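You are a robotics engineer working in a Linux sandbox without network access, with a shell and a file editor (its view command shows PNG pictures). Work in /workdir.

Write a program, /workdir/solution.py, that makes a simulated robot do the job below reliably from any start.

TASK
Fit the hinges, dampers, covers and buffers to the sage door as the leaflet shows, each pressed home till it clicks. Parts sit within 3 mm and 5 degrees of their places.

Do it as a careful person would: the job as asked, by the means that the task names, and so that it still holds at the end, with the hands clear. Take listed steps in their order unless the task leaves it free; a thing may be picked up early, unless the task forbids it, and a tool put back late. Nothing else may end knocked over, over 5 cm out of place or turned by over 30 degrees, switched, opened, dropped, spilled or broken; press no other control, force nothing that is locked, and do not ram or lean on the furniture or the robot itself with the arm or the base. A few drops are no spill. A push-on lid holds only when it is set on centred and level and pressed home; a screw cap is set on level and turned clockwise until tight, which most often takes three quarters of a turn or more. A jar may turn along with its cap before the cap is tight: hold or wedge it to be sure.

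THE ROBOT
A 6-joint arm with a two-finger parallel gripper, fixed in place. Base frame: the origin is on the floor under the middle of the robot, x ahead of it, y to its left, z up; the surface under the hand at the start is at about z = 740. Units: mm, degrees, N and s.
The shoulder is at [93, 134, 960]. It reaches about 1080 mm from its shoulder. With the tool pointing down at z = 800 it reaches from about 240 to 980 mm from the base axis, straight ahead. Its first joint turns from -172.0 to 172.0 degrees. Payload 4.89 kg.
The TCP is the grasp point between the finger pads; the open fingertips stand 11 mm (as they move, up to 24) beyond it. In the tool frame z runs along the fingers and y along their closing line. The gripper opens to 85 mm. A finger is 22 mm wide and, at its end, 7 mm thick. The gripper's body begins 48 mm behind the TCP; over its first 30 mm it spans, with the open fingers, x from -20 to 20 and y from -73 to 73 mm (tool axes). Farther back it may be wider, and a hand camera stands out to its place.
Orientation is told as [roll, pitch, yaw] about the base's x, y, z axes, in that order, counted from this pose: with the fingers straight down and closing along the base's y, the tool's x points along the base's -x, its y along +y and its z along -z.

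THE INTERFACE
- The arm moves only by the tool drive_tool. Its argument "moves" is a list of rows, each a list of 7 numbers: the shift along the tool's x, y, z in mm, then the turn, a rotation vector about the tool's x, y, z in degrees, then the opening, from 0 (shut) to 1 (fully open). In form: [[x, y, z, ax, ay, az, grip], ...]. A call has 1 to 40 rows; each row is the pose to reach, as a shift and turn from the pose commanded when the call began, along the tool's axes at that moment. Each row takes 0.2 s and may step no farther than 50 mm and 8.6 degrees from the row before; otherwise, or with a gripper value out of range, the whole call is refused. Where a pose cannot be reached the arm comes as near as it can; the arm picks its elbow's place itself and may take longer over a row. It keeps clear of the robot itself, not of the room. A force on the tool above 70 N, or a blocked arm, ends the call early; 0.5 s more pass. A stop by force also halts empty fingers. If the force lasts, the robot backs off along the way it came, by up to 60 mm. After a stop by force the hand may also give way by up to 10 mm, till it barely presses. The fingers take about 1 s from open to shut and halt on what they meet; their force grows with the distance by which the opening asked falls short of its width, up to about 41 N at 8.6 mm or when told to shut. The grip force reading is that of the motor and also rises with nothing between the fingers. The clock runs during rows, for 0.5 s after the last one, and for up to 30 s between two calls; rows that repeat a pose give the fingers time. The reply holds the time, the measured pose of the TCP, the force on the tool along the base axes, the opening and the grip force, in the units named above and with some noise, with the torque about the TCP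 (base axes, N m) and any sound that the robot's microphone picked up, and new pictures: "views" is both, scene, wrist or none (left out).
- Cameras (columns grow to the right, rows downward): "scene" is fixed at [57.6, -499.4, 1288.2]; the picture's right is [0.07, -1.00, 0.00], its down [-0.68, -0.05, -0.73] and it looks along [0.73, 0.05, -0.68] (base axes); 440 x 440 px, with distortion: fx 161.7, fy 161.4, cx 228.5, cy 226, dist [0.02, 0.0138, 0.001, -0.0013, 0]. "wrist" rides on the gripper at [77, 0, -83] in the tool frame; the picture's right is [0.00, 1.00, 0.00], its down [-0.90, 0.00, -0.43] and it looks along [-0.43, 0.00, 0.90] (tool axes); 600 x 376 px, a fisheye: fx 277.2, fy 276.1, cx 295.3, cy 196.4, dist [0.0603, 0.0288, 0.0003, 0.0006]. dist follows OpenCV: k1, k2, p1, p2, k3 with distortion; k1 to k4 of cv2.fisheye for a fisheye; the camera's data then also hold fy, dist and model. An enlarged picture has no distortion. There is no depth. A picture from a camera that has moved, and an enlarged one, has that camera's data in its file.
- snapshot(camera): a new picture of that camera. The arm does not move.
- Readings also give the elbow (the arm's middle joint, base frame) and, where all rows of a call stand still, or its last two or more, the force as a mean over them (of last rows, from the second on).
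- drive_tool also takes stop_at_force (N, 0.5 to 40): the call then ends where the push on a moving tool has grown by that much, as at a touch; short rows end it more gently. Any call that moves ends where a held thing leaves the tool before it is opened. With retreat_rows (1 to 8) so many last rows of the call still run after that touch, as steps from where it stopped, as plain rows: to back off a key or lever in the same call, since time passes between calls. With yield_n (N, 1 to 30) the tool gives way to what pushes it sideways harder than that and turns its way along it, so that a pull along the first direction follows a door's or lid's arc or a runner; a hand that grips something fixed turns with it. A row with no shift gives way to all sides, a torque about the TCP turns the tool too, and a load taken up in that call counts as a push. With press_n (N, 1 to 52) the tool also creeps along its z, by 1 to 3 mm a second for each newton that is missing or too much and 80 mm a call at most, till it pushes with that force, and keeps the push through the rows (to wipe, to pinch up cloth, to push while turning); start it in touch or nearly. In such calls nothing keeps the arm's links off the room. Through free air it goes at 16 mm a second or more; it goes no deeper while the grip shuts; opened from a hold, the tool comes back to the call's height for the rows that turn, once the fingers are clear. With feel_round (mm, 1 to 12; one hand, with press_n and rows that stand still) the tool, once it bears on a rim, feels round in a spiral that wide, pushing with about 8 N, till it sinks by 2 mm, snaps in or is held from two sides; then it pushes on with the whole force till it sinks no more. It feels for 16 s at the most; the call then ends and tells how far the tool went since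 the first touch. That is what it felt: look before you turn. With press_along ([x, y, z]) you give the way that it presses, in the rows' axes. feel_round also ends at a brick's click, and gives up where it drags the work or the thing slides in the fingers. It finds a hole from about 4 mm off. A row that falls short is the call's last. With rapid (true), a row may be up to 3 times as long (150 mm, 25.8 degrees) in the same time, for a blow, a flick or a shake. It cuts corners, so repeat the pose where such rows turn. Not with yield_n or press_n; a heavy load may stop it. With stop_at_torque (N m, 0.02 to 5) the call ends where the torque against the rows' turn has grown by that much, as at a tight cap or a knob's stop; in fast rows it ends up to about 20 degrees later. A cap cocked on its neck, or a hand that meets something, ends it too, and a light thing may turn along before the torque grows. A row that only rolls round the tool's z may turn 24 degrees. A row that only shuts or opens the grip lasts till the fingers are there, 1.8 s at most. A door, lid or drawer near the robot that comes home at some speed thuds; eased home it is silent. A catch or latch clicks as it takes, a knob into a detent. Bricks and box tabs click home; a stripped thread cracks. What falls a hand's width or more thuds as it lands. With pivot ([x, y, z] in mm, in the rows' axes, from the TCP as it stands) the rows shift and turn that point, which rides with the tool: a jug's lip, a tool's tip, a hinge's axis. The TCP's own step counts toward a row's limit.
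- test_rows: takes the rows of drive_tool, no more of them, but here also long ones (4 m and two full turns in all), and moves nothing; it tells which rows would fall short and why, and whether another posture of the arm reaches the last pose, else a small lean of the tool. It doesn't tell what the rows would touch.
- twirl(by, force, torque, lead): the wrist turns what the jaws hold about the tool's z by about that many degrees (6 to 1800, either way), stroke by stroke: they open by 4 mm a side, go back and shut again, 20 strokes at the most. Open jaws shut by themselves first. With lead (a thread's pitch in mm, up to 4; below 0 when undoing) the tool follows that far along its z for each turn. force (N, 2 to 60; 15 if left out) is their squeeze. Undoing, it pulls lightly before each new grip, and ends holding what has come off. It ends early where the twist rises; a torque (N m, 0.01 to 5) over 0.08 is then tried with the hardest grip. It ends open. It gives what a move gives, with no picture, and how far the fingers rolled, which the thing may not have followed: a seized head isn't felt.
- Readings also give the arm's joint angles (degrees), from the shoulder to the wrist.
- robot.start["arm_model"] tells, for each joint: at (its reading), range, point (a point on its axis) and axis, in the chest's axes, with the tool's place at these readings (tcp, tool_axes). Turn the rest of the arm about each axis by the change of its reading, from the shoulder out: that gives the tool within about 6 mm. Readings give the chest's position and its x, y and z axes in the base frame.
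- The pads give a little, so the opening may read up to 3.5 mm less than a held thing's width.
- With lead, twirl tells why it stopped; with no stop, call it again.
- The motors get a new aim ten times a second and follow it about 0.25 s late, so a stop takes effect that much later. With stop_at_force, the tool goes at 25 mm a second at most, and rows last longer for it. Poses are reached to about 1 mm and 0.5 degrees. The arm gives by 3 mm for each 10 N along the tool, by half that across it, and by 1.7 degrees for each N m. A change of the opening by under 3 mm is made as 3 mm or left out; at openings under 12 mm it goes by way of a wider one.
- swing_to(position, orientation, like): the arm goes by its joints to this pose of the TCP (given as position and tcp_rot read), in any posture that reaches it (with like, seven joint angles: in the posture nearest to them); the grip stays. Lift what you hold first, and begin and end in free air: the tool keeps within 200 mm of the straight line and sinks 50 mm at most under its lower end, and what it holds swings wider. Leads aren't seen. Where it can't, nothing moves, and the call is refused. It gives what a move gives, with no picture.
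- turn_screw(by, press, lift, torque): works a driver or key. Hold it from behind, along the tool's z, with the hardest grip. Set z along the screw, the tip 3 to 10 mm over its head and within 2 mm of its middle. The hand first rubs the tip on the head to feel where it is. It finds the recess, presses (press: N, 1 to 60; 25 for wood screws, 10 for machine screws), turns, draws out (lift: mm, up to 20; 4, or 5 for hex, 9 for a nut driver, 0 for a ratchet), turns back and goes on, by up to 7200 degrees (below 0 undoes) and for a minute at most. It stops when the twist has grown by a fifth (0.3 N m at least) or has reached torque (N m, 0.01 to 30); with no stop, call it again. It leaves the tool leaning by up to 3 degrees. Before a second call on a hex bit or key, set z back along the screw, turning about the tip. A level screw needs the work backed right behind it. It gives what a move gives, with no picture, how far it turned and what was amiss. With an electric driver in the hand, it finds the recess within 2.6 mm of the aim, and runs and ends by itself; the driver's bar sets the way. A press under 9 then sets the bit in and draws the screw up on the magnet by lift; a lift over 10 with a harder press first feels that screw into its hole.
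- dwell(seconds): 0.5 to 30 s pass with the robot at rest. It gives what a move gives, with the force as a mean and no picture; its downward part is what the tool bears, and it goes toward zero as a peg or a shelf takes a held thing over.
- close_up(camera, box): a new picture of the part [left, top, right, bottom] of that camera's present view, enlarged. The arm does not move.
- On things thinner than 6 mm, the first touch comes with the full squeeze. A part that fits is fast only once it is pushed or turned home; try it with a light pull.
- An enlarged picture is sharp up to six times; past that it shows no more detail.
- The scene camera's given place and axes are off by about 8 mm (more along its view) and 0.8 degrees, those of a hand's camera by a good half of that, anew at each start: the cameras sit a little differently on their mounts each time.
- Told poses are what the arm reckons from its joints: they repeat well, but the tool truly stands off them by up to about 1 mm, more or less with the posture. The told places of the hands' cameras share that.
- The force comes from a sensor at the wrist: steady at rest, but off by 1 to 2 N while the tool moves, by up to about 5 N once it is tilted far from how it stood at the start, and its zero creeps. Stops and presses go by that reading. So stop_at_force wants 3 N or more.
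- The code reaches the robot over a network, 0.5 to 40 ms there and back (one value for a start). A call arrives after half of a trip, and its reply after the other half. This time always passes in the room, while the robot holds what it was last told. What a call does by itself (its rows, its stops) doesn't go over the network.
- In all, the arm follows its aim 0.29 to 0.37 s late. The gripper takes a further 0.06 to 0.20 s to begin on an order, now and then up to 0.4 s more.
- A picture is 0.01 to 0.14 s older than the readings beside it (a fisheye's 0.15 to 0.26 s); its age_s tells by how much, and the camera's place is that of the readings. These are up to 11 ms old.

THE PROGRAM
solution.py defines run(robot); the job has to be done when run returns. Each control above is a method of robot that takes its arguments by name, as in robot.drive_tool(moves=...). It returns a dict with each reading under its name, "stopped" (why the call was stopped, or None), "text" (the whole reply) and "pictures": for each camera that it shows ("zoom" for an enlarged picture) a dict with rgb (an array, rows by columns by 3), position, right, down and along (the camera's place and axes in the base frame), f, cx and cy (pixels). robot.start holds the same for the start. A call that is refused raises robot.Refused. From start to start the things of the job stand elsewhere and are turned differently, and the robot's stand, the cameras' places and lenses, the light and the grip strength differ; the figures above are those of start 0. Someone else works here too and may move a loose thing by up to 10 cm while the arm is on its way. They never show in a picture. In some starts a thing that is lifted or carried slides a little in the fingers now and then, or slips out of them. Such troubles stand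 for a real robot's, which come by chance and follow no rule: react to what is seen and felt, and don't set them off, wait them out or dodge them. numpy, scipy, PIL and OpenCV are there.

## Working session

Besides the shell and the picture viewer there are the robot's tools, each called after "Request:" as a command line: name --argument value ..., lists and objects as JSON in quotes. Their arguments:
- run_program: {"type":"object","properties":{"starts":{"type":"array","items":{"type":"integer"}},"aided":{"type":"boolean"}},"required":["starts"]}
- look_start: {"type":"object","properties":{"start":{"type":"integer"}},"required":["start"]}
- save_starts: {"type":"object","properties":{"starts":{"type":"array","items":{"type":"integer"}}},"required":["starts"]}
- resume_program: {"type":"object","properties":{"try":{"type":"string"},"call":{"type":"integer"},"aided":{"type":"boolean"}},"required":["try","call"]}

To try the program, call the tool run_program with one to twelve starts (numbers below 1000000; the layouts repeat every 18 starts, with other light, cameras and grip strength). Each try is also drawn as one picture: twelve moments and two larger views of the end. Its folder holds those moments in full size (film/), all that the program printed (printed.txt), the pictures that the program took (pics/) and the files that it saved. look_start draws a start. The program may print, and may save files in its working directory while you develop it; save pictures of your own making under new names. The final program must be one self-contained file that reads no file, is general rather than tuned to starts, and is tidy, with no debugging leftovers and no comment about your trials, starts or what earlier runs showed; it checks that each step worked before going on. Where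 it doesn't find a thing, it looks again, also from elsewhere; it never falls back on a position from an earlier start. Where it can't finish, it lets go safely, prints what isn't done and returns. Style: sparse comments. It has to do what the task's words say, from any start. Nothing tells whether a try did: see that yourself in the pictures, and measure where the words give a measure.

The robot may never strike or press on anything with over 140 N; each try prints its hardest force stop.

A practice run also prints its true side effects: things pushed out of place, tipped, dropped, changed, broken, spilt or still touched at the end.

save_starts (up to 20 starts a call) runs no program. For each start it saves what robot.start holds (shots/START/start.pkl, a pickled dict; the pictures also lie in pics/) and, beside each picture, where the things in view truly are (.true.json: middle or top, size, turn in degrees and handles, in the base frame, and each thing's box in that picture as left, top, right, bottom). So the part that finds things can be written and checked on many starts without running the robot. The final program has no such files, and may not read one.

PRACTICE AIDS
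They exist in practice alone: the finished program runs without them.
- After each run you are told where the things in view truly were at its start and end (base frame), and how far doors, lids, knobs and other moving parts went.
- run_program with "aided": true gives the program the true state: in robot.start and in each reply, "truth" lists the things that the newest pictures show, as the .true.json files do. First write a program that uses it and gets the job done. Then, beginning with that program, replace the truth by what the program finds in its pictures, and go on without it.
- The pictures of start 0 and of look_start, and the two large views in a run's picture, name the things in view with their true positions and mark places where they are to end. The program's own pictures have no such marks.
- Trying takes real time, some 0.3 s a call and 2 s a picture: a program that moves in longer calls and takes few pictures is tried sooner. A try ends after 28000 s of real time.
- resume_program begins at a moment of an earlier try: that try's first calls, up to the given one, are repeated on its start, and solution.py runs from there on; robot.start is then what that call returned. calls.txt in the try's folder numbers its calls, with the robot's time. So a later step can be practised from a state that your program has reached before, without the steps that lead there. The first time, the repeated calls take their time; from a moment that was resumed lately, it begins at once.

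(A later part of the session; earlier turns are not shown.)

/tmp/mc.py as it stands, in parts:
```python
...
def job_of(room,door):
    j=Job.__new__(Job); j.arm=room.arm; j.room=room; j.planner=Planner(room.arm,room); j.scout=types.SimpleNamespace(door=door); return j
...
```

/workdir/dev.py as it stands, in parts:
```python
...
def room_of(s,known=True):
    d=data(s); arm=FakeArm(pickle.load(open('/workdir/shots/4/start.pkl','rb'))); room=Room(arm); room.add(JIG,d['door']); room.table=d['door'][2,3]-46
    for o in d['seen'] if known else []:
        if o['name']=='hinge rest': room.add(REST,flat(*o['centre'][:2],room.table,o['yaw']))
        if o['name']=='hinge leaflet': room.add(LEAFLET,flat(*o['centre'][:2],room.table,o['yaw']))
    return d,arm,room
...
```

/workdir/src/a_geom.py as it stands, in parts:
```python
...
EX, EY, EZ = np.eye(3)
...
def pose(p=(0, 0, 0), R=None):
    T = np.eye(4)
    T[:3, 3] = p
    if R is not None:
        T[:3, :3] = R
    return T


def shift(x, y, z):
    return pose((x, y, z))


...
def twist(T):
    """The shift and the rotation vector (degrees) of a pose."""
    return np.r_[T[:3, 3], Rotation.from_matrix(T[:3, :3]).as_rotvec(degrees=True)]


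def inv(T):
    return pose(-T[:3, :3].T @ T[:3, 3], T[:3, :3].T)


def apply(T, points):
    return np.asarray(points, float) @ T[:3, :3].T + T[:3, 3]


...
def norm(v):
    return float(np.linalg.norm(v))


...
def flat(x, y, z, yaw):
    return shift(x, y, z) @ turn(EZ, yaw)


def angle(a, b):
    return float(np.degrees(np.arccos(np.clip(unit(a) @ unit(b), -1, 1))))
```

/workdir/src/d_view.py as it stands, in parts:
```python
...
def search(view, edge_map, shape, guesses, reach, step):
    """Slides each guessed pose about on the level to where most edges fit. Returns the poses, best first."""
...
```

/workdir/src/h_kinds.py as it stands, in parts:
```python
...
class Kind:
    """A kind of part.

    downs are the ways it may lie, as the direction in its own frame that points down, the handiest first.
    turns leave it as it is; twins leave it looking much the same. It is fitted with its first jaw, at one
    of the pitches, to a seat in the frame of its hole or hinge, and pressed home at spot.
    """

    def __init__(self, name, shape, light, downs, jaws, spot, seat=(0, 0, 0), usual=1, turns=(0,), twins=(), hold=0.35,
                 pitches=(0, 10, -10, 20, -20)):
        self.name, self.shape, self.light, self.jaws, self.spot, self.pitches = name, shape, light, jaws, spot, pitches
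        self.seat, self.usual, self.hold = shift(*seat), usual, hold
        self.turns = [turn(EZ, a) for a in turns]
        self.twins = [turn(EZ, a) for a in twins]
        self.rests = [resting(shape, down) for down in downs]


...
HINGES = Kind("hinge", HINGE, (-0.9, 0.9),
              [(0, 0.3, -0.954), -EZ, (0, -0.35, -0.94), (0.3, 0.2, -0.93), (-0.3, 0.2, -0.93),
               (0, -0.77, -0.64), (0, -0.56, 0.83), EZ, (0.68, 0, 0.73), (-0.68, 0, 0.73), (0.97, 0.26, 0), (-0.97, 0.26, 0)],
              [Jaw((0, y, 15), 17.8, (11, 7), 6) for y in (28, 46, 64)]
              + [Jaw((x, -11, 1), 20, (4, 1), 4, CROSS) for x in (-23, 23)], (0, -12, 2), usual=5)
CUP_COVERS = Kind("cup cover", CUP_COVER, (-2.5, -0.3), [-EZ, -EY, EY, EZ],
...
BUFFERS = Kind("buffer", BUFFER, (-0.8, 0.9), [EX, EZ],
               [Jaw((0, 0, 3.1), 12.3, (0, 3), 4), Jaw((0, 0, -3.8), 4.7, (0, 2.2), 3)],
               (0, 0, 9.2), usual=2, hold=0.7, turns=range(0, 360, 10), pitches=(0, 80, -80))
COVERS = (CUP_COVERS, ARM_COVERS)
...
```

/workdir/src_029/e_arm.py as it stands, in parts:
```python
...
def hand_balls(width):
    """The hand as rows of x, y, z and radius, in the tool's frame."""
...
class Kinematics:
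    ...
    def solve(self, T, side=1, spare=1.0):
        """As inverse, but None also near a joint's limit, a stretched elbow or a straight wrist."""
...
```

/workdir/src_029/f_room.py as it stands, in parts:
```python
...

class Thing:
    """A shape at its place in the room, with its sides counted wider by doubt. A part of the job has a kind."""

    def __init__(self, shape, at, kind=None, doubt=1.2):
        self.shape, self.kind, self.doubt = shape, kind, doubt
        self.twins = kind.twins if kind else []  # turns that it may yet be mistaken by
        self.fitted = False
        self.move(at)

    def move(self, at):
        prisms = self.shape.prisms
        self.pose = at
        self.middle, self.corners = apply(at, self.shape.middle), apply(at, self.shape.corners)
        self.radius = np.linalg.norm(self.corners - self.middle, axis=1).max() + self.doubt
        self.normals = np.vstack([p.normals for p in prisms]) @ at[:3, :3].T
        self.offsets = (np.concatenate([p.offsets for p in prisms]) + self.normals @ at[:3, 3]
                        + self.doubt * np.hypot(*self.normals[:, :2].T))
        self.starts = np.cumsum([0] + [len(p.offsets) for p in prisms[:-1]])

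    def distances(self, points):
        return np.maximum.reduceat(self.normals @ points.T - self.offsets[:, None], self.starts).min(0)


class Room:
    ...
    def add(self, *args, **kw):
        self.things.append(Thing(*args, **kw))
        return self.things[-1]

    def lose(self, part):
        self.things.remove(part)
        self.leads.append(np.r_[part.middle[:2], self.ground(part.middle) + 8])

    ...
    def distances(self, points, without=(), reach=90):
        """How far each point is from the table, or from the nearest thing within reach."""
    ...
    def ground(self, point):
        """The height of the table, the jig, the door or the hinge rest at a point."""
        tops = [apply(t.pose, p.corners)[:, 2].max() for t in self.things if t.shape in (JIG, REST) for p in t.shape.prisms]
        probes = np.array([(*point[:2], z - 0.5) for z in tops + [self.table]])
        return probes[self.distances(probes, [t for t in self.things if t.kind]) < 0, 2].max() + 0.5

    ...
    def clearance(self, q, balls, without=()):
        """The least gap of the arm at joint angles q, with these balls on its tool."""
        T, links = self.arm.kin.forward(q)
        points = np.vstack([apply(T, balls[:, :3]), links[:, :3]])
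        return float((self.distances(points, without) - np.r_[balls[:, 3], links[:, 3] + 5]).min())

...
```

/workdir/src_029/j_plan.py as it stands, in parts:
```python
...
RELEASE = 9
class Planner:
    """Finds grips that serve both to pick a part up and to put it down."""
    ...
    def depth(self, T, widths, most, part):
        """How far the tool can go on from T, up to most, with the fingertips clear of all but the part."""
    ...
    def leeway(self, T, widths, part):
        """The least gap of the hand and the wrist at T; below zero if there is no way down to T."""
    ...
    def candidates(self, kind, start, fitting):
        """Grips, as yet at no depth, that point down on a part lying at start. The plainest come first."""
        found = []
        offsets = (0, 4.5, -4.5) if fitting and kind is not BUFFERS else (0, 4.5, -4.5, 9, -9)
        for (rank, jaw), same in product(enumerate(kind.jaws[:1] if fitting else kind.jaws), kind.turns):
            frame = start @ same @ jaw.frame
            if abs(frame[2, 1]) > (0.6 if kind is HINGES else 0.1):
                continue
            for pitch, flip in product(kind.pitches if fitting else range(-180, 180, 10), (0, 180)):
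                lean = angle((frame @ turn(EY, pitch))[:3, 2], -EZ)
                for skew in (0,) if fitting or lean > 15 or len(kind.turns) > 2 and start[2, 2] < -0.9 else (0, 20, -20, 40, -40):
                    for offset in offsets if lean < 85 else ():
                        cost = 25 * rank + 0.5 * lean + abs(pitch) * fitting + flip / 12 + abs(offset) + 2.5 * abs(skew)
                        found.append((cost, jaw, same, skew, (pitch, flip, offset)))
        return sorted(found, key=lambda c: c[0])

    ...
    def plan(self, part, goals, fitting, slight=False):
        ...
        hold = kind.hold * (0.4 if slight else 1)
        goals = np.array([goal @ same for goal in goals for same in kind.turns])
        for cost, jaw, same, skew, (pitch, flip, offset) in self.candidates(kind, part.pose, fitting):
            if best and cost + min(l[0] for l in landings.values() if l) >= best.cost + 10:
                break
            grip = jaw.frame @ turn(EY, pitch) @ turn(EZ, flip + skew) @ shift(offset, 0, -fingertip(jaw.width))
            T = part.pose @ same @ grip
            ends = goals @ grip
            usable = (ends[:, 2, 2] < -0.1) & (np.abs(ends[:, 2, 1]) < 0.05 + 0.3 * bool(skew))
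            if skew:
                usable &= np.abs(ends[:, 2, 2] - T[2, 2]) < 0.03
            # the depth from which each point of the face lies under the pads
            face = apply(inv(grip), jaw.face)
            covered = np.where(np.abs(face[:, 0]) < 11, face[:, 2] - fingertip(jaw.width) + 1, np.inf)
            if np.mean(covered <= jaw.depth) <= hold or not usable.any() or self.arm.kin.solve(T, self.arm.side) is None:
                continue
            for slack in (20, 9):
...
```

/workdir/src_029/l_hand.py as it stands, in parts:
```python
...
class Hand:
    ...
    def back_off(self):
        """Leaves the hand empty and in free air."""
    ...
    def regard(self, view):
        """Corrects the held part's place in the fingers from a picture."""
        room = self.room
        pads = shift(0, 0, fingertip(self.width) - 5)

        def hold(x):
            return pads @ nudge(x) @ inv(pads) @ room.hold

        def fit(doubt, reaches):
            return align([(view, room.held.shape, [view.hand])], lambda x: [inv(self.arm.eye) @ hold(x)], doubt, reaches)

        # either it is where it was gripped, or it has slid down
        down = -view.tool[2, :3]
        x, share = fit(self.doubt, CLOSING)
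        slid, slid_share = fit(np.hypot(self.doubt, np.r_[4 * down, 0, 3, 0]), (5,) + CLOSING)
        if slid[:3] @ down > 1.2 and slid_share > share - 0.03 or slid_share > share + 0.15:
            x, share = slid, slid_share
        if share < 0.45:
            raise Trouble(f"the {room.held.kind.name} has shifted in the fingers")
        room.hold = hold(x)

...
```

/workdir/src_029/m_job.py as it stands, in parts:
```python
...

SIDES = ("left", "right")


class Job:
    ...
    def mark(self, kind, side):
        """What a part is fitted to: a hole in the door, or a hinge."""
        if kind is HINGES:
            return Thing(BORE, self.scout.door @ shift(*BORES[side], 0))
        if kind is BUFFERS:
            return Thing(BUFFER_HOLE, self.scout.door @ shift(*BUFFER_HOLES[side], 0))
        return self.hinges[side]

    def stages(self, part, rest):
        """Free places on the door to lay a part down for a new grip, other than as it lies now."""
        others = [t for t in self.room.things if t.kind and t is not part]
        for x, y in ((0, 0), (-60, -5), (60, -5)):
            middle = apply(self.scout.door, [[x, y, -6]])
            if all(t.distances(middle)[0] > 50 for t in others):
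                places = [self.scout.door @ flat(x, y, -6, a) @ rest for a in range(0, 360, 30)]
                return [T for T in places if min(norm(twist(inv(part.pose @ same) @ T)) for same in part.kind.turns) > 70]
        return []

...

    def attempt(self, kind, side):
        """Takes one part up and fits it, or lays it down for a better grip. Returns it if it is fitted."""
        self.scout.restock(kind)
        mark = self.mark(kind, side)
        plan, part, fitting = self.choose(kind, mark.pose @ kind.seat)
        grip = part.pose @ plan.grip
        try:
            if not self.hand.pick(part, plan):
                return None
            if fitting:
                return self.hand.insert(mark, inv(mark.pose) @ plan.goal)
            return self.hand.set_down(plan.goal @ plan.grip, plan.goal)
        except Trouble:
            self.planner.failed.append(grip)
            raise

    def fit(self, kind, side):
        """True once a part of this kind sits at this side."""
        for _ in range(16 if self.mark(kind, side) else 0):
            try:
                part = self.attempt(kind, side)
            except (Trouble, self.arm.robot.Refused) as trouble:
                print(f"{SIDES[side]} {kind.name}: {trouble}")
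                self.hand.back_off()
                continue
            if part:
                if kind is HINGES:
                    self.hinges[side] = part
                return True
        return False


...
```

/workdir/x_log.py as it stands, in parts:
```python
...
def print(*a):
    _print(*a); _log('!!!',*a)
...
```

```bash
cd /workdir && cp -r src src_030pre && python3 - <<'EOF'
import re
def sub(path, old, new):
    s=open(path).read(); assert s.count(old)==1,(path,old,s.count(old)); open(path,'w').write(s.replace(old,new))
sub('src/m_job.py','''SIDES = ("left", "right")
''','''SIDES = ("left", "right")
STAGES = [(0, 0, -6), (0, -82, 0), (-60, -5, -6), (60, -5, -6), (-70, -82, 0), (70, -82, 0)]
''')
s=open('src/m_job.py').read()
a=s.index('    def stages('); b=s.index('    def attempt(')
s=s[:a]+'''    def places(self, part, stage, rest):
        """The ways to lay a part down at a stage on the door for a new grip, other than as it lies now."""
        door, kind, found = self.scout.door, part.kind, []
        if any(t.distances(apply(door, [stage]))[0] < 50 for t in self.room.things if t.kind and t is not part):
            return found
        for yaw in range(0, 360, 30):
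            T = door @ flat(*stage, yaw) @ rest
            corners = apply(T, kind.shape.corners)
            feet = corners[corners[:, 2] < corners[:, 2].min() + 3] - 4 * EZ
            borne = self.room.distances(feet).max() < 0 and self.room.distances(corners, [part]).min() > -0.5
            if borne and min(norm(twist(inv(part.pose @ same) @ T)) for same in kind.turns) > 70:
                found.append(T)
        return found

    def regrip(self, part):
        """A plan that lays a part down handier: the usual way up, nearer to that, or at least elsewhere."""
        kind = part.kind
        now = np.argmin([min(norm((rest @ same)[2, :3] - part.pose[2, :3]) for same in kind.turns) for rest in kind.rests])
        for rest in kind.rests[:1] + kind.rests[kind.usual:now + 1]:
            choices = [places for places in (self.places(part, stage, rest) for stage in STAGES) if places]
            for slight, places in product((False, True), choices[:2]):
                plan = self.planner.plan(part, places, False, slight)
                if plan:
                    return plan
        return None

    def choose(self, kind, seat):
        """A plan for a loose part, the part, and whether the plan fits it. One that lies in the way comes first."""
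        loose = [t for t in self.room.things if t.kind and not t.fitted]
        near = [t for t in loose if t.distances(apply(seat, kind.shape.corners)).min() < 25]
        for parts, fitting in product((near, loose), (True, False)):
            options = [(self.planner.plan(part, [seat], True) if fitting else self.regrip(part), part)
                       for part in parts if part.kind is kind]
            if any(plan for plan, _ in options):
                return *min((option for option in options if option[0]), key=lambda option: option[0].cost), fitting
        for part in loose:
            if part.kind is kind or part in near:
                self.room.lose(part)
        raise Lacking(f"no {kind.name} to be had")

'''+s[b:]
open('src/m_job.py','w').write(s)
sub('src/m_job.py','''        for _ in range(16 if self.mark(kind, side) else 0):
            try:
                part = self.attempt(kind, side)
            except (Trouble, self.arm.robot.Refused) as trouble:
                print(f"{SIDES[side]} {kind.name}: {trouble}")
                self.hand.back_off()
                continue
''','''        patience = 20 if self.mark(kind, side) else 0
        while patience > 0:
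            patience -= 1
            try:
                part = self.attempt(kind, side)
            except (Trouble, self.arm.robot.Refused) as trouble:
                print(f"{SIDES[side]} {kind.name}: {trouble}")
                self.hand.back_off()
                patience -= 4 * isinstance(trouble, Lacking)
                continue
''')
sub('src/f_room.py','''class Thing:
''','''class Lacking(Trouble):
    """A part that can't be found or gripped."""


class Thing:
''')
sub('src/j_plan.py',"if abs(frame[2, 1]) > (0.6 if kind is HINGES else 0.1):","if abs(frame[2, 1]) > kind.slant:")
sub('src/j_plan.py',"(np.abs(ends[:, 2, 1]) < 0.05 + 0.3 * bool(skew))","(np.abs(ends[:, 2, 1]) < (0.35 if skew or kind is HINGES else 0.05))")
sub('src/h_kinds.py','''    of the pitches, to a seat in the frame of its hole or hinge, and pressed home at spot.
''','''    of the pitches, to a seat in the frame of its hole or hinge, and pressed home at spot. hold is the least
    share of a face that the pads must cover, slant how steep the jaws' closing line may be.
''')
sub('src/h_kinds.py','''                 pitches=(0, 10, -10, 20, -20)):''','''                 slant=0.45, pitches=(0, 10, -10, 20, -20)):''')
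sub('src/h_kinds.py',"self.seat, self.usual, self.hold = shift(*seat), usual, hold","self.seat, self.usual, self.hold, self.slant = shift(*seat), usual, hold, slant")
sub('src/h_kinds.py',"(0, -12, 2), usual=5)","(0, -12, 2), usual=5, slant=0.6)")
sub('src/h_kinds.py',"usual=2, hold=0.7, turns","usual=2, hold=0.7, slant=0.1, turns")
sub('src/l_hand.py',"if share < 0.45:","if share < (0.7 if room.held.kind in COVERS else 0.45):")
EOF
./mk.sh; cat dev.py | head -60; grep -h "in hand" -B0 runs/027_*/log.txt | awk '{print}' | head -5
```

```text
import pickle,glob,json,time,sys,os
for _f in sorted(glob.glob('/workdir/src/*.py')): exec(compile(open(_f).read(),_f,'exec'))
np.set_printoptions(precision=2,suppress=True,linewidth=170)
def load(f,fix=None):
    o=pickle.load(open(f,'rb')); v=View(list(o['pictures'].values())[0],fix); v.o=o; return v
def loadpng(f,fix=None):
    d=json.load(open(f[:-4]+'.json')); d['rgb']=cv2.imread(f)[...,::-1].copy(); return View(d,fix)
def overlay(view,items,up=1,crop=False):
    im=cv2.resize(view.rgb[...,::-1],None,fx=up,fy=up,interpolation=cv2.INTER_CUBIC); allp=[]
    for shape,T,screens in items:
        m=match_edges(view,shape,T,0.6,screens)
        if m is None: continue
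        allp.append(m['uv'])
        for uv,f,s in zip(m['uv'],m['found'],m['sure']):
            good=s>.3 and abs(f)<max(1.2,.3*m['scale'])
            cv2.circle(im,tuple(np.round(((uv+.5)*up-.5)*16).astype(int)),14,(0,255,0) if good else (0,0,255),-1,cv2.LINE_AA,4)
    if crop and allp:
        p=np.vstack(allp)*up; c=(p.min(0)+p.max(0))/2; h=int((p.max(0)-p.min(0)).max()/2+15)
        im=cv2.getRectSubPix(im,(2*h,2*h),tuple(map(float,c)))
    return im
def grid(ims,cols,out,size=None,labels=None):
    if size: ims=[cv2.resize(i,(size,int(size*i.shape[0]/i.shape[1])),interpolation=cv2.INTER_AREA if i.shape[1]>size else cv2.INTER_CUBIC) for i in ims]
    h=max(i.shape[0] for i in ims); w=max(i.shape[1] for i in ims); rows=(len(ims)+cols-1)//cols
    o=np.zeros((rows*h,cols*w,3),np.uint8)
    for k,i in enumerate(ims):
        o[k//cols*h:k//cols*h+i.shape[0],k%cols*w:k%cols*w+i.shape[1]]=i if i.ndim==3 else i[...,None]
        if labels: cv2.putText(o,str(labels[k]),(k%cols*w+4,k//cols*h+16),0,.5,(255,0,0),1,cv2.LINE_AA)
    cv2.imwrite(out,o)
def loadv(f,fix=None):
    d=pickle.load(open(f,'rb')); t=d['told']
    v=View(dict(position=t[:3,3],right=t[:3,0],down=t[:3,1],along=t[:3,2],rgb=d['rgb'],f=d['f'][0],fy=d['f'][1],cx=d['centre'][0],cy=d['centre'][1]),d['fix'] if fix is None else fix)
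    v.tool=d['tool']; v.mount=d['mount']; v.width=d['width']; v.fix=d['fix'] if fix is None else fix
    v.hand=(finger_shape(d['width']),inv(d['mount']@v.fix)); return v
RUNS={s:f'/workdir/runs/016_start{s}' if s in (0,1,2,3,4,5,6,8) else f'/workdir/runs/017_start{s}' for s in range(18)}
def data(s):
    d=pickle.load(open(RUNS[s]+'/door.pkl','rb')); fs=sorted(glob.glob(RUNS[s]+'/v*.pkl')); n=len(fs)-len(d['log'])
    d['first']=loadv(fs[n-5],d['fix']); d['views']=[(tag,loadv(f),t) for (tag,t),f in zip(d['log'],fs[n:])]
    return d
class FakeArm:
    def __init__(s,start):
        s.kin=Kinematics(start); s.side=1
def room_of(s,known=True):
    d=data(s); arm=FakeArm(pickle.load(open('/workdir/shots/4/start.pkl','rb'))); room=Room(arm); room.add(JIG,d['door']); room.table=d['door'][2,3]-46
    for o in d['seen'] if known else []:
        if o['name']=='hinge rest': room.add(REST,flat(*o['centre'][:2],room.table,o['yaw']))
        if o['name']=='hinge leaflet': room.add(LEAFLET,flat(*o['centre'][:2],room.table,o['yaw']))
    return d,arm,room
TRUE={'press-in hinge':HINGES,'cup cover':CUP_COVERS,'hinge damper':DAMPERS,'arm cover':ARM_COVERS,'door buffer':BUFFERS}
def rec(run,n):
    f=f'/workdir/runs/{run}/v{n:03d}.pkl'; d=pickle.load(open(f,'rb')); v=loadv(f)
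    arm=FakeArm(pickle.load(open('/workdir/shots/4/start.pkl','rb'))); arm.eye=d['mount']@d['fix']; room=Room(arm); room.table=d['table']
    KS={id(k.shape):k for k in KINDS}
    for nm,T,fit in d['things']:
        t=room.add(globals()[nm],T,KS.get(id(globals()[nm]))); t.fitted=fit
    if d['held']: sh=globals()[d['held'][0]]; room.held=Thing(sh,v.tool@d['held'][1],KS[id(sh)]); room.hold=d['held'][1]
    v.d=d; return v,room,Sight(arm,room,d['door'],d['hue'])
def nearest(v,room):
    return min([t for t in room.things if t.kind],key=lambda t:norm(v.project(t.middle)[0]-v.size/2)+1e4*(apply(inv(v.pose),t.middle)[2]<0))
[  86.6 c58 v24]   in hand [-0.08 -0.31 -0.33  0.02  0.21  0.06] 0.83 free [-0.07 -0.31 -0.35  0.02  0.24  0.06] 0.83
--
[ 124.2 c81 v27]   in hand [ 0.19 -0.3  -0.47 -0.15 -0.05  0.25] 0.82 free [ 0.2  -0.3  -0.49 -0.15 -0.03  0.25] 0.83
--
[ 164.1 c105 v30]   in hand [-0.07 -0.    0.02  0.02  0.34 -0.12] 1.0 free [-0.12  0.    0.08  0.02  0.35 -0.11] 1.0
```

```bash
cd /workdir && python3 - <<'EOF'
import glob,re,collections
r=collections.defaultdict(list)
for f in sorted(glob.glob('runs/02[6-9]_*/log.txt')):
    k=None
    for l in open(f):
        if '=====' in l: k=' '.join(l.split('=====')[1].split()[1:])
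        m=re.search(r'in hand \[.*?\] ([\d.]+) free \[.*?\] ([\d.]+)',l)
        if m: r[k].append(max(float(m[1]),float(m[2])))
for k,v in r.items(): print(k,len(v),sorted(v)[:12])
EOF
export OMP_NUM_THREADS=1; (timeout 550 python3 /tmp/mc.py 0 30 1 > /tmp/mc0.txt 2>&1 &) ; timeout 550 python3 /tmp/mc.py 4 30 1; cat /tmp/mc0.txt
```

```text
hinge 45 [0.76, 0.76, 0.77, 0.79, 0.8, 0.81, 0.81, 0.81, 0.82, 0.82, 0.82, 0.82]
cup cover 48 [0.91, 0.96, 0.97, 0.99, 0.99, 0.99, 1.0, 1.0, 1.0, 1.0, 1.0, 1.0]
damper 44 [0.73, 0.9, 0.92, 0.92, 0.96, 0.96, 0.96, 0.97, 0.97, 0.97, 0.98, 0.98]
arm cover 42 [0.89, 0.91, 0.92, 0.92, 0.92, 0.93, 0.93, 0.94, 0.94, 0.95, 0.95, 0.95]
buffer 44 [0.59, 0.64, 0.66, 0.66, 0.67, 0.72, 0.73, 0.81, 0.82, 0.83, 0.84, 0.84]
BAD 8 1 rest 1 [-69. 139. -29.] r896 yaw -168 1 NONE(33s)
BAD 8 0 rest 1 [-201. -174.  -38.] r639 yaw 34 1 NONE(39s)
BAD 3 1 rest 1 [306. -11. -38.] r622 yaw -86 1 NONE(37s)
BAD 4 1 rest 1 [-317.  135.  -38.] r891 yaw -24 1 NONE(25s)
BAD 13 1 rest 1 [ 272. -160.  -38.] r480 yaw 119 1 NONE(40s)
BAD 3 0 rest 1 [325. 162. -38.] r796 yaw -100 1 NONE(27s)
BAD 0 1 rest 1 [ 417. -179.  -38.] r727 yaw -51 1 NONE(31s)
BAD 6 1 rest 1 [  81. -238.  -38.] r387 yaw -28 1 NONE(39s)
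BAD 7 0 rest 1 [294. 166. -38.] r814 yaw -32 1 NONE(28s)
BAD 4 0 rest 1 [-259.  141.  -38.] r867 yaw 112 1 NONE(34s)
BAD 0 1 rest 1 [ -93. -247.  -38.] r500 yaw -130 1 NONE(43s)
BAD 0 1 rest 1 [-62. 158. -29.] r902 yaw 3 1 NONE(53s)
BAD 4 1 rest 1 [ 178. -190.  -38.] r436 yaw -135 1 NONE(51s)
OK  8 1 rest 9 [  45. -237.  -28.] r508 yaw 136 5 stage[w20 3/40 c141 1s] stage[w17.8 0/34 c28 1s] stage[w17.8 26/70 c62 1s] stage[w17.8 30/37 c45 0s]
hinge 30 of 30
```

```bash
cd /workdir && cat > /tmp/b1.py <<'EOF'
import sys; sys.argv=['x','none']; __name__='m'
exec(open('/tmp/mc.py').read())
kind=BUFFERS
d,arm,room=room_of(0); door=d['door']; j=job_of(room,door)
p=apply(door,[0,-200,0]); T=flat(p[0],p[1],room.ground(p),0)@kind.rests[1]
part=room.add(kind.shape,T,kind)
for st in STAGES: print(st,len(j.places(part,st,kind.rests[0])))
P=j.planner
old=Planner.landing
def landing(self,part,goals,jaw,grip,covered,depth,hold):
    r=old(self,part,goals,jaw,grip,covered,depth,hold)
    widths=(jaw.width,jaw.width+RELEASE); info=[]
    for g in goals:
        end=g@grip; q=self.arm.kin.solve(end,1)
        if q is None: continue
        both=self.depth(end,widths,depth,part)
        if np.mean(covered<=both)>hold: info.append((round(angle(end[:3,2],-EZ)),both,round(self.room.clearance(q,hand_balls(widths[1]),[part]),1),self.leeway(end@shift(0,0,both),widths,part)))
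    print(jaw.width,'lean',round(angle((part.pose@grip)[:3,2],-EZ)),'off',round(grip[0,3],1),round(grip[1,3],1),'depth',depth,len(goals),r and r[0],info[:4])
    return r
Planner.landing=landing
print(P.plan(part,j.places(part,STAGES[1],kind.rests[0]),False,False))
EOF
OMP_NUM_THREADS=1 python3 /tmp/b1.py 2>&1 | cut -c1-220 | head -70
```

```text
(0, 0, -6) 12
(0, -82, 0) 12
(-60, -5, -6) 12
(60, -5, -6) 12
(-70, -82, 0) 12
(70, -82, 0) 12
12.3 lean 10 off 0.0 4.2 depth 3.5 12 None []
12.3 lean 10 off 0.0 -4.2 depth 3.5 12 None []
12.3 lean 10 off 0.0 8.6 depth 2.75 12 None []
12.3 lean 10 off 0.0 -0.2 depth 4 12 None []
12.3 lean 10 off 0.0 0.2 depth 4 12 None []
12.3 lean 10 off 0.0 -8.6 depth 2.75 12 None []
12.3 lean 10 off 0.0 -4.7 depth 4 12 None []
12.3 lean 10 off 0.0 4.7 depth 4 12 None []
12.3 lean 20 off 0.0 4.0 depth 3.25 12 None []
12.3 lean 20 off 0.0 -4.0 depth 3.25 12 None []
12.3 lean 20 off 0.0 -0.2 depth 4 12 None []
12.3 lean 20 off 0.0 0.2 depth 4 12 None []
12.3 lean 30 off 0.0 -8.2 depth 2.5 12 None []
12.3 lean 30 off 0.0 8.2 depth 2.5 12 None []
12.3 lean 10 off 0.0 4.2 depth 3.5 12 None []
12.3 lean 10 off 0.0 -4.2 depth 3.5 12 None []
12.3 lean 30 off 0.0 -4.3 depth 4 12 None []
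12.3 lean 30 off 0.0 4.3 depth 4 12 None []
12.3 lean 10 off -0.0 -0.2 depth 4 12 None []
12.3 lean 10 off 0.0 8.6 depth 2.75 12 None []
12.3 lean 10 off -0.0 -8.6 depth 2.75 12 None []
12.3 lean 10 off 0.0 0.2 depth 4 12 None []
12.3 lean 40 off 0.0 -8.6 depth 4 12 None []
12.3 lean 10 off -0.0 -4.7 depth 4 12 None []
12.3 lean 10 off 0.0 4.7 depth 4 12 None []
12.3 lean 40 off 0.0 8.6 depth 4 12 None []
12.3 lean 20 off -0.0 4.0 depth 3.25 12 None []
12.3 lean 20 off 0.0 -4.0 depth 3.25 12 None []
12.3 lean 20 off -0.0 -0.2 depth 4 12 None []
12.3 lean 20 off 0.0 0.2 depth 4 12 None []
12.3 lean 50 off 0.0 -12.7 depth 4 12 None []
12.3 lean 30 off -0.0 8.2 depth 2.5 12 None []
12.3 lean 30 off 0.0 -8.2 depth 2.5 12 None []
12.3 lean 30 off -0.0 4.3 depth 4 12 None []
4.7 lean 10 off 0.0 13.0 depth 3 12 None [(80, 3, -55.3, -1), (80, 3, -53.3, -1), (80, 3, -26.9, -1), (80, 3, -20.9, -1)]
4.7 lean 10 off 0.0 -4.7 depth 3 12 None []
4.7 lean 10 off 0.0 4.7 depth 3 12 None []
4.7 lean 10 off 0.0 -13.0 depth 3 12 None [(80, 3, -55.3, -1), (80, 3, -62.7, -1), (80, 3, -62.6, -1), (80, 3, -53.3, -1)]
12.3 lean 30 off 0.0 -4.3 depth 4 12 None []
12.3 lean 60 off 0.0 -16.4 depth 4 12 None []
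12.3 lean 40 off -0.0 8.6 depth 4 12 None []
4.7 lean 20 off 0.0 -0.2 depth 3 12 None []
4.7 lean 20 off 0.0 0.2 depth 3 12 None []
12.3 lean 40 off 0.0 -8.6 depth 4 12 None []
4.7 lean 30 off 0.0 4.2 depth 3 12 None []
4.7 lean 30 off 0.0 -4.2 depth 3 12 None []
12.3 lean 50 off -0.0 12.7 depth 4 12 None []
4.7 lean 40 off 0.0 -8.6 depth 3 12 None []
4.7 lean 10 off -0.0 -4.7 depth 3 12 None []
4.7 lean 10 off 0.0 13.0 depth 3 12 None [(80, 3, -55.3, -1), (80, 3, -62.7, -1), (80, 3, -62.6, -1), (80, 3, -53.3, -1)]
4.7 lean 10 off -0.0 -13.0 depth 3 12 None [(80, 3, -55.3, -1), (80, 3, -53.3, -1), (80, 3, -26.9, -1), (80, 3, -20.9, -1)]
4.7 lean 10 off 0.0 4.7 depth 3 12 None []
4.7 lean 40 off 0.0 8.6 depth 3 12 None []
12.3 lean 60 off -0.0 16.4 depth 4 12 None []
4.7 lean 20 off -0.0 -0.2 depth 3 12 None []
4.7 lean 20 off 0.0 0.2 depth 3 12 None []
4.7 lean 50 off 0.0 -12.6 depth 3 12 None []
4.7 lean 30 off -0.0 4.2 depth 3 12 None []
4.7 lean 30 off 0.0 -4.2 depth 3 12 None []
4.7 lean 60 off 0.0 -16.3 depth 3 12 None []
4.7 lean 40 off -0.0 8.6 depth 3 12 None []
4.7 lean 40 off 0.0 -8.6 depth 3 12 None []
4.7 lean 50 off -0.0 12.6 depth 3 12 None []
4.7 lean 60 off -0.0 16.3 depth 3 12 None []
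```

```bash
cd /workdir && grep -h "pick buffer" runs/027_*/log.txt | head -30
```

```text
[ 340.6 c210 v46] pick buffer [-195.  -256.1  -39.8] cost 153 w 12.3 open 32 lean 10/80 [-20.25   0.    15.81]
[ 376.0 c232 v49] pick buffer [-297.5   97.8  -39.8] cost 166 w 12.3 open 21 lean 10/80 [-20.25   0.    15.81]
[ 347.4 c222 v45] pick buffer [-467.7  -57.7  -39.8] cost 156 w 12.3 open 32 lean 10/80 [-20.25   0.    15.81]
[ 377.2 c240 v48] pick buffer [-512.1  -65.5  -39.8] cost 148 w 12.3 open 32 lean 10/80 [-20.25   0.    15.81]
[2687.7 c1860 v841] pick buffer [-502.9  -78.4  -39.8] cost 157 w 12.3 open 32 lean 10/80 [-20.25   0.    15.81]
[2722.4 c1880 v844] pick buffer [-273.7  -90.8  -39.8] cost 150 w 12.3 open 32 lean 10/80 [-20.25   0.    15.81]
[ 404.4 c246 v50] pick buffer [-287.2  122.3  -39.8] cost 153 w 12.3 open 32 lean 10/80 [-20.25   0.    15.81]
[ 441.9 c268 v53] pick buffer [-331.4  100.2  -39.8] cost 153 w 12.3 open 32 lean 10/80 [-20.25   0.    15.81]
[ 351.3 c215 v46] pick buffer [-378.8 -215.8  -39.8] cost 154 w 12.3 open 32 lean 10/80 [-20.25   0.    15.81]
[ 393.5 c240 v49] pick buffer [-118.3 -181.8  -39.8] cost 148 w 12.3 open 32 lean 10/80 [-20.25   0.    15.81]
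[ 387.5 c236 v49] pick buffer [  66.9 -194.7  -39.8] cost 0 w 12.3 open 32 lean 0/0 [-20.15   0.     3.1 ]
[ 412.7 c250 v50] pick buffer [0.  0.  0.2] cost 152 w 12.3 open 32 lean 10/80 [-20.25   0.    15.81]
[ 467.2 c283 v53] pick buffer [-357.6  205.4  -39.8] cost 33 w 12.3 open 21 lean 10/10 [-20.63   0.     4.03]
[ 492.0 c297 v55] pick buffer [-19.3  -8.3   0.2] cost 146 w 12.3 open 32 lean 10/80 [-20.25   0.    15.81]
[ 338.6 c224 v48] pick buffer [  43.  -175.8  -39.8] cost 155 w 12.3 open 32 lean 10/80 [-20.25   0.    15.81]
[ 366.6 c242 v51] pick buffer [-500.   -64.8  -39.8] cost 149 w 12.3 open 32 lean 10/80 [-20.25   0.    15.81]
[ 341.7 c210 v45] pick buffer [-233.4  192.   -39.8] cost 151 w 12.3 open 32 lean 10/80 [-20.25   0.    15.81]
[ 376.8 c230 v48] pick buffer [-447.9  -49.2  -39.8] cost 48 w 4.7 open 25 lean 0/0 [-21.03   0.   -12.8 ]
[ 403.5 c244 v49] pick buffer [0.  0.  0.2] cost 145 w 12.3 open 32 lean 10/80 [-20.25   0.    15.81]
[ 370.6 c236 v50] pick buffer [-268.    55.7  -39.8] cost 157 w 12.3 open 32 lean 10/80 [-20.25   0.    15.81]
[ 401.8 c255 v53] pick buffer [ -86.8 -171.2  -39.8] cost 162 w 12.3 open 32 lean 10/80 [-20.25   0.    15.81]
[ 413.1 c262 v55] pick buffer [-122.7 -245.9  -39.8] cost 153 w 12.3 open 32 lean 10/80 [-20.25   0.    15.81]
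[ 406.2 c244 v48] pick buffer [-110.  -145.1  -38. ] cost 96 w 4.7 open 25 lean 30/60 [-18.53   3.27 -18.38]
[ 449.5 c258 v49] pick buffer [0.  0.  0.2] cost 151 w 12.3 open 32 lean 10/80 [-19.94   3.52  15.81]
[ 479.6 c276 v52] pick buffer [-216.3   94.2  -39.8] cost 132 w 12.3 open 21 lean 0/0 [-20.15  -5.79   9.99]
[ 485.9 c278 v53] pick buffer [-215.1   94.   -39.8] cost 122 w 12.3 open 32 lean 0/0 [-20.15  -5.79   9.99]
[ 489.0 c280 v54] pick buffer [-215.    93.1  -39.8] cost 122 w 12.3 open 32 lean 0/0 [-20.15  -5.79   9.99]
[ 512.3 c294 v55] pick buffer [0.  0.  0.2] cost 146 w 12.3 open 32 lean 10/80 [-20.25   0.    15.81]
[ 514.3 c296 v56] pick buffer [2.5 2.9 0.2] cost 146 w 12.3 open 32 lean 10/80 [-20.25   0.    15.81]
[ 336.9 c214 v47] pick buffer [-366.4  -79.6  -39.8] cost 156 w 12.3 open 32 lean 10/80 [-20.25   0.    15.81]
```

```bash
cd /workdir && grep -l "lean 30/60" runs/027_*/log.txt; grep -A14 "lean 30/60" runs/027_*/log.txt | cut -c1-200 | head -40; diff src_029/j_plan.py src/j_plan.py; diff src_029/h_kinds.py src/h_kinds.py; sed -i 's/STAGES\[1\],kind.rests\[0\]),False,False/STAGES[0],kind.rests[0]),False,True/' /tmp/b1.py; OMP_NUM_THREADS=1 python3 /tmp/b1.py 2>&1 | grep -v 'None \[\]' | cut -c1-220 | head -40
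```

```text
runs/027_start109/log.txt
runs/027_start109/log.txt:[ 406.2 c244 v48] pick buffer [-110.  -145.1  -38. ] cost 96 w 4.7 open 25 lean 30/60 [-18.53   3.27 -18.38]
runs/027_start109/log.txt-[ 426.1 c246 v49]   fit BUFFER [ 0.7  -0.   -0.01  0.    0.    0.74] 1.0
runs/027_start109/log.txt-[ 434.0 c251 v49]   picked True width 4.8 24.3 [ 0.57 -0.    0.93  0.   -0.   -0.  ]
runs/027_start109/log.txt-[ 434.0 c251 v49] set down [ -9.8 -16.9  19. ]
runs/027_start109/log.txt-[ 446.7 c256 v49]   touch 0.15 lat [ 0.27 -0.48] True
runs/027_start109/log.txt-[ 449.5 c258 v49] pick buffer [0.  0.  0.2] cost 151 w 12.3 open 32 lean 10/80 [-19.94   3.52  15.81]
runs/027_start109/log.txt-[ 452.8 c260 v50]   fit BUFFER [-0.26 -1.48  1.09 -0.13  0.02  0.  ] 0.89
runs/027_start109/log.txt-[ 458.1 c263 v50]   touch -0.29 lat [0.01 0.25] True
runs/027_start109/log.txt-[ 458.1 c263 v50]   fit BUFFER [-0.01 -0.02 -0.37  0.01 -0.    0.  ] 0.89
runs/027_start109/log.txt-[ 462.1 c266 v50]   picked True width 12.1 27.1 [-0.74  0.   -0.07 -0.    0.    0.  ]
runs/027_start109/log.txt-[ 468.1 c268 v51]   in hand [-0.21 -0.3  -0.02  0.01 -0.15  0.08] 0.92 free [-0.15 -0.31 -0.05  0.01 -0.31  0.08] 0.92
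runs/027_start109/log.txt-[ 468.1 c268 v51]   took [-0.21 -0.3  -0.02  0.01 -0.15  0.08]
runs/027_start109/log.txt-[ 468.1 c268 v51]   fit BUFFER_HOLE [ 1.2  -0.25  0.    0.    0.    0.  ] 1.0
runs/027_start109/log.txt-[ 468.1 c268 v51]   fit BUFFER_HOLE [-0.41  0.04 -0.    0.    0.    0.  ] 1.0
runs/027_start109/log.txt-[ 473.5 c271 v51]   touch 0.66 lat [-0.16  0.27] True
41c41
<             if abs(frame[2, 1]) > (0.6 if kind is HINGES else 0.1):
---
>             if abs(frame[2, 1]) > kind.slant:
81c81
<             usable = (ends[:, 2, 2] < -0.1) & (np.abs(ends[:, 2, 1]) < 0.05 + 0.3 * bool(skew))
---
>             usable = (ends[:, 2, 2] < -0.1) & (np.abs(ends[:, 2, 1]) < (0.35 if skew or kind is HINGES else 0.05))
21c21,22
<     of the pitches, to a seat in the frame of its hole or hinge, and pressed home at spot.
---
>     of the pitches, to a seat in the frame of its hole or hinge, and pressed home at spot. hold is the least
>     share of a face that the pads must cover, slant how steep the jaws' closing line may be.
25c26
<                  pitches=(0, 10, -10, 20, -20)):
---
>                  slant=0.45, pitches=(0, 10, -10, 20, -20)):
27c28
<         self.seat, self.usual, self.hold = shift(*seat), usual, hold
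---
>         self.seat, self.usual, self.hold, self.slant = shift(*seat), usual, hold, slant
44c45,46
<               [Jaw((0, y, 15), 17.8, (11, 7), 6) for y in (28, 46, 64)], (0, -12, 2), usual=5)
---
>               [Jaw((0, y, 15), 17.8, (11, 7), 6) for y in (28, 46, 64)]
>               + [Jaw((x, -11, 1), 20, (4, 1), 4, CROSS) for x in (-23, 23)], (0, -12, 2), usual=5, slant=0.6)
57c59,60
<                (0, 0, 9.2), usual=2, hold=0.7, turns=range(0, 360, 10), pitches=(0, 80, -80))
---
>                (0, 0, 9.2), usual=2, hold=0.7, slant=0.1, turns=range(0, 360, 10), pitches=(0, 80, -80))
> COVERS = (CUP_COVERS, ARM_COVERS)
(0, 0, -6) 12
(0, -82, 0) 12
(-60, -5, -6) 12
(60, -5, -6) 12
(-70, -82, 0) 12
(70, -82, 0) 12
12.3 lean 10 off 0.0 13.1 depth 2.0 12 None [(80, np.float64(2.0), -62.1, -1), (80, np.float64(2.0), -63.3, -1), (80, np.float64(2.0), -27.3, -1)]
12.3 lean 10 off 0.0 -13.1 depth 2.0 12 None [(80, np.float64(2.0), -62.1, -1), (80, np.float64(2.0), -68.6, -1), (80, np.float64(2.0), -68.7, -1), (80, np.float64(2.0), -63.3, -1)]
12.3 lean 10 off 0.0 13.1 depth 2.0 12 None [(80, np.float64(2.0), -62.1, -1), (80, np.float64(2.0), -68.6, -1), (80, np.float64(2.0), -68.7, -1), (80, np.float64(2.0), -63.3, -1)]
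12.3 lean 10 off -0.0 -13.1 depth 2.0 12 None [(80, np.float64(2.0), -62.1, -1), (80, np.float64(2.0), -63.3, -1), (80, np.float64(2.0), -27.3, -1)]
4.7 lean 10 off 0.0 13.0 depth 3 12 None [(80, 3, -61.8, -1), (80, 3, -63.0, -1), (80, 3, -27.7, -1)]
4.7 lean 10 off 0.0 -13.0 depth 3 12 None [(80, 3, -61.8, -1), (80, 3, -68.6, -1), (80, 3, -68.7, -1), (80, 3, -63.0, -1)]
4.7 lean 10 off 0.0 13.0 depth 3 12 None [(80, 3, -61.8, -1), (80, 3, -68.6, -1), (80, 3, -68.7, -1), (80, 3, -63.0, -1)]
4.7 lean 10 off -0.0 -13.0 depth 3 12 None [(80, 3, -61.8, -1), (80, 3, -63.0, -1), (80, 3, -27.7, -1)]
None
```

```bash
cd /workdir && ls runs | grep -E "^02[4-9]" | tr '\n' ' '; for r in 026_start1 026_start8 027_start109 027_start101 027_start108; do echo $r; grep -hE "pick buffer|'buffer'|!!!" runs/$r/log.txt | cut -c1-190| tail -8; done; diff src_026/j_plan.py src/j_plan.py
```

```text
024_start0 024_start1 024_start10 024_start11 024_start12 024_start2 024_start3 024_start4 024_start5 024_start6 024_start8 024_start9 025_start2 026_start1 026_start12 026_start14 026_start15 026_start16 026_start17 026_start5 026_start8 027_start100 027_start101 027_start102 027_start103 027_start104 027_start105 027_start106 027_start107 027_start108 027_start109 027_start110 027_start111 029_start110 029_start120 029_start121 029_start122 026_start1
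[ 650.0 c390 v65] !!! right buffer: no buffer to be had
[ 656.6 c393 v66]   identify [-216.7   91.7  -38. ] 140 9 -0.0 -> ('buffer', array([-216.4,   94.1,  -39.8]), array([ 1., -0.,  0.])) 0.88 0.5s
[ 656.6 c393 v66] pick buffer [-216.4   94.1  -39.8] cost 132 w 12.3 open 21 lean 0/0 [-20.15  -5.79   9.99]
[ 661.7 c395 v67] pick buffer [-214.9   94.   -39.8] cost 122 w 12.3 open 32 lean 0/0 [-20.15  -5.79   9.99]
[ 664.6 c397 v68] pick buffer [-214.9   93.6  -39.8] cost 122 w 12.3 open 32 lean 0/0 [-20.15  -5.79   9.99]
[ 690.5 c413 v70]   identify [2.7 0.6 2. ] 127 8 0.34 -> ('buffer', array([2.7, 2. , 0.2]), array([1., 0., 0.])) 1.04 0.5s
[ 690.5 c413 v70] pick buffer [2.7 2.  0.2] cost 146 w 12.3 open 32 lean 10/80 [-20.25   0.    15.81]
[ 723.7 c433 v73] !!! all parts are fitted
026_start8
[  51.8 c37 v16]   identify [-103.3 -145.4  -38. ] 141 7 -0.19 -> ('buffer', array([-103.6, -144.3,  -38. ]), array([ 0., -0.,  1.])) 1.06 0.5s
[  62.5 c43 v19]   identify [-234.6 -235.3  -38. ] 153 8 0.01 -> ('buffer', array([-234.3, -235. ,  -39.8]), array([ 1., -0.,  0.])) 1.03 0.5s
[  69.7 c47 v21] stock {'hinge': 2, 'cup cover': 2, 'damper': 2, 'arm cover': 2, 'buffer': 2}
[ 428.3 c243 v51] pick buffer [-234.3 -235.   -39.8] cost 158 w 12.3 open 32 lean 10/80 [-20.25   0.    15.81]
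[ 462.3 c262 v54] pick buffer [-103.6 -144.3  -38. ] cost 98 w 4.7 open 25 lean 30/60 [-18.53  -3.27 -18.38]
[ 505.4 c279 v56]   identify [-0.2  2.   2. ] 132 8 0.1 -> ('buffer', array([-1.3,  1.8,  0.2]), array([ 1., -0., -0.])) 0.92 0.4s
[ 505.4 c279 v56] pick buffer [-1.3  1.8  0.2] cost 151 w 12.3 open 32 lean 10/80 [-20.25   0.    15.81]
[ 542.4 c299 v59] !!! all parts are fitted
027_start109
[ 406.2 c244 v48] pick buffer [-110.  -145.1  -38. ] cost 96 w 4.7 open 25 lean 30/60 [-18.53   3.27 -18.38]
[ 449.5 c258 v49] pick buffer [0.  0.  0.2] cost 151 w 12.3 open 32 lean 10/80 [-19.94   3.52  15.81]
[ 479.6 c276 v52] pick buffer [-216.3   94.2  -39.8] cost 132 w 12.3 open 21 lean 0/0 [-20.15  -5.79   9.99]
[ 485.9 c278 v53] pick buffer [-215.1   94.   -39.8] cost 122 w 12.3 open 32 lean 0/0 [-20.15  -5.79   9.99]
[ 489.0 c280 v54] pick buffer [-215.    93.1  -39.8] cost 122 w 12.3 open 32 lean 0/0 [-20.15  -5.79   9.99]
[ 512.3 c294 v55] pick buffer [0.  0.  0.2] cost 146 w 12.3 open 32 lean 10/80 [-20.25   0.    15.81]
[ 514.3 c296 v56] pick buffer [2.5 2.9 0.2] cost 146 w 12.3 open 32 lean 10/80 [-20.25   0.    15.81]
[ 554.3 c321 v59] !!! all parts are fitted
027_start101
[  65.2 c45 v20]   identify [-467.1  -59.1  -38. ] 151 8 0.11 -> ('buffer', array([-467.7,  -57.7,  -39.8]), array([ 1., -0.,  0.])) 1.04 0.3s
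[  65.2 c45 v20]   identify [-511.2  -66.6  -38. ] 138 8 0.12 -> ('buffer', array([-512.1,  -65.5,  -39.8]), array([ 1., -0.,  0.])) 1.06 0.4s
[  65.2 c45 v20] stock {'hinge': 2, 'cup cover': 2, 'damper': 2, 'arm cover': 2, 'buffer': 2}
[ 347.4 c222 v45] pick buffer [-467.7  -57.7  -39.8] cost 156 w 12.3 open 32 lean 10/80 [-20.25   0.    15.81]
[ 377.2 c240 v48] pick buffer [-512.1  -65.5  -39.8] cost 148 w 12.3 open 32 lean 10/80 [-20.25   0.    15.81]
[ 419.5 c264 v51] !!! all parts are fitted
027_start108
[  57.5 c43 v19]   identify [ -87.2 -171.1  -38. ] 140 8 -0.04 -> ('buffer', array([ -86.8, -171.2,  -39.8]), array([ 1., -0., -0.])) 1.06 0.3s
[  80.4 c55 v25] stock {'hinge': 2, 'cup cover': 2, 'damper': 2, 'arm cover': 2, 'buffer': 2}
[ 370.6 c236 v50] pick buffer [-268.    55.7  -39.8] cost 157 w 12.3 open 32 lean 10/80 [-20.25   0.    15.81]
[ 401.8 c255 v53] pick buffer [ -86.8 -171.2  -39.8] cost 162 w 12.3 open 32 lean 10/80 [-20.25   0.    15.81]
[ 407.5 c258 v54] !!! right buffer: the buffer isn't where it was
[ 413.1 c262 v55]   identify [-122.6 -244.7  -38. ] 130 9 -0.03 -> ('buffer', array([-122.7, -245.9,  -39.8]), array([ 1., -0.,  0.])) 0.89 0.6s
[ 413.1 c262 v55] pick buffer [-122.7 -245.9  -39.8] cost 153 w 12.3 open 32 lean 10/80 [-20.25   0.    15.81]
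[ 446.7 c282 v58] !!! all parts are fitted
41c41
<             if abs(frame[2, 1]) > (0.6 if kind is HINGES else 0.1):
---
>             if abs(frame[2, 1]) > kind.slant:
81c81
<             usable = (ends[:, 2, 2] < -0.1) & (np.abs(ends[:, 2, 1]) < 0.05 + 0.3 * bool(skew))
---
>             usable = (ends[:, 2, 2] < -0.1) & (np.abs(ends[:, 2, 1]) < (0.35 if skew or kind is HINGES else 0.05))
106c106
<                     cost += 15 * sum(norm(twist(inv(T) @ F)) < 12 for F in self.failed)
---
>                     cost += 25 * sum(norm(twist(inv(T) @ F)) < 12 for F in self.failed)
```

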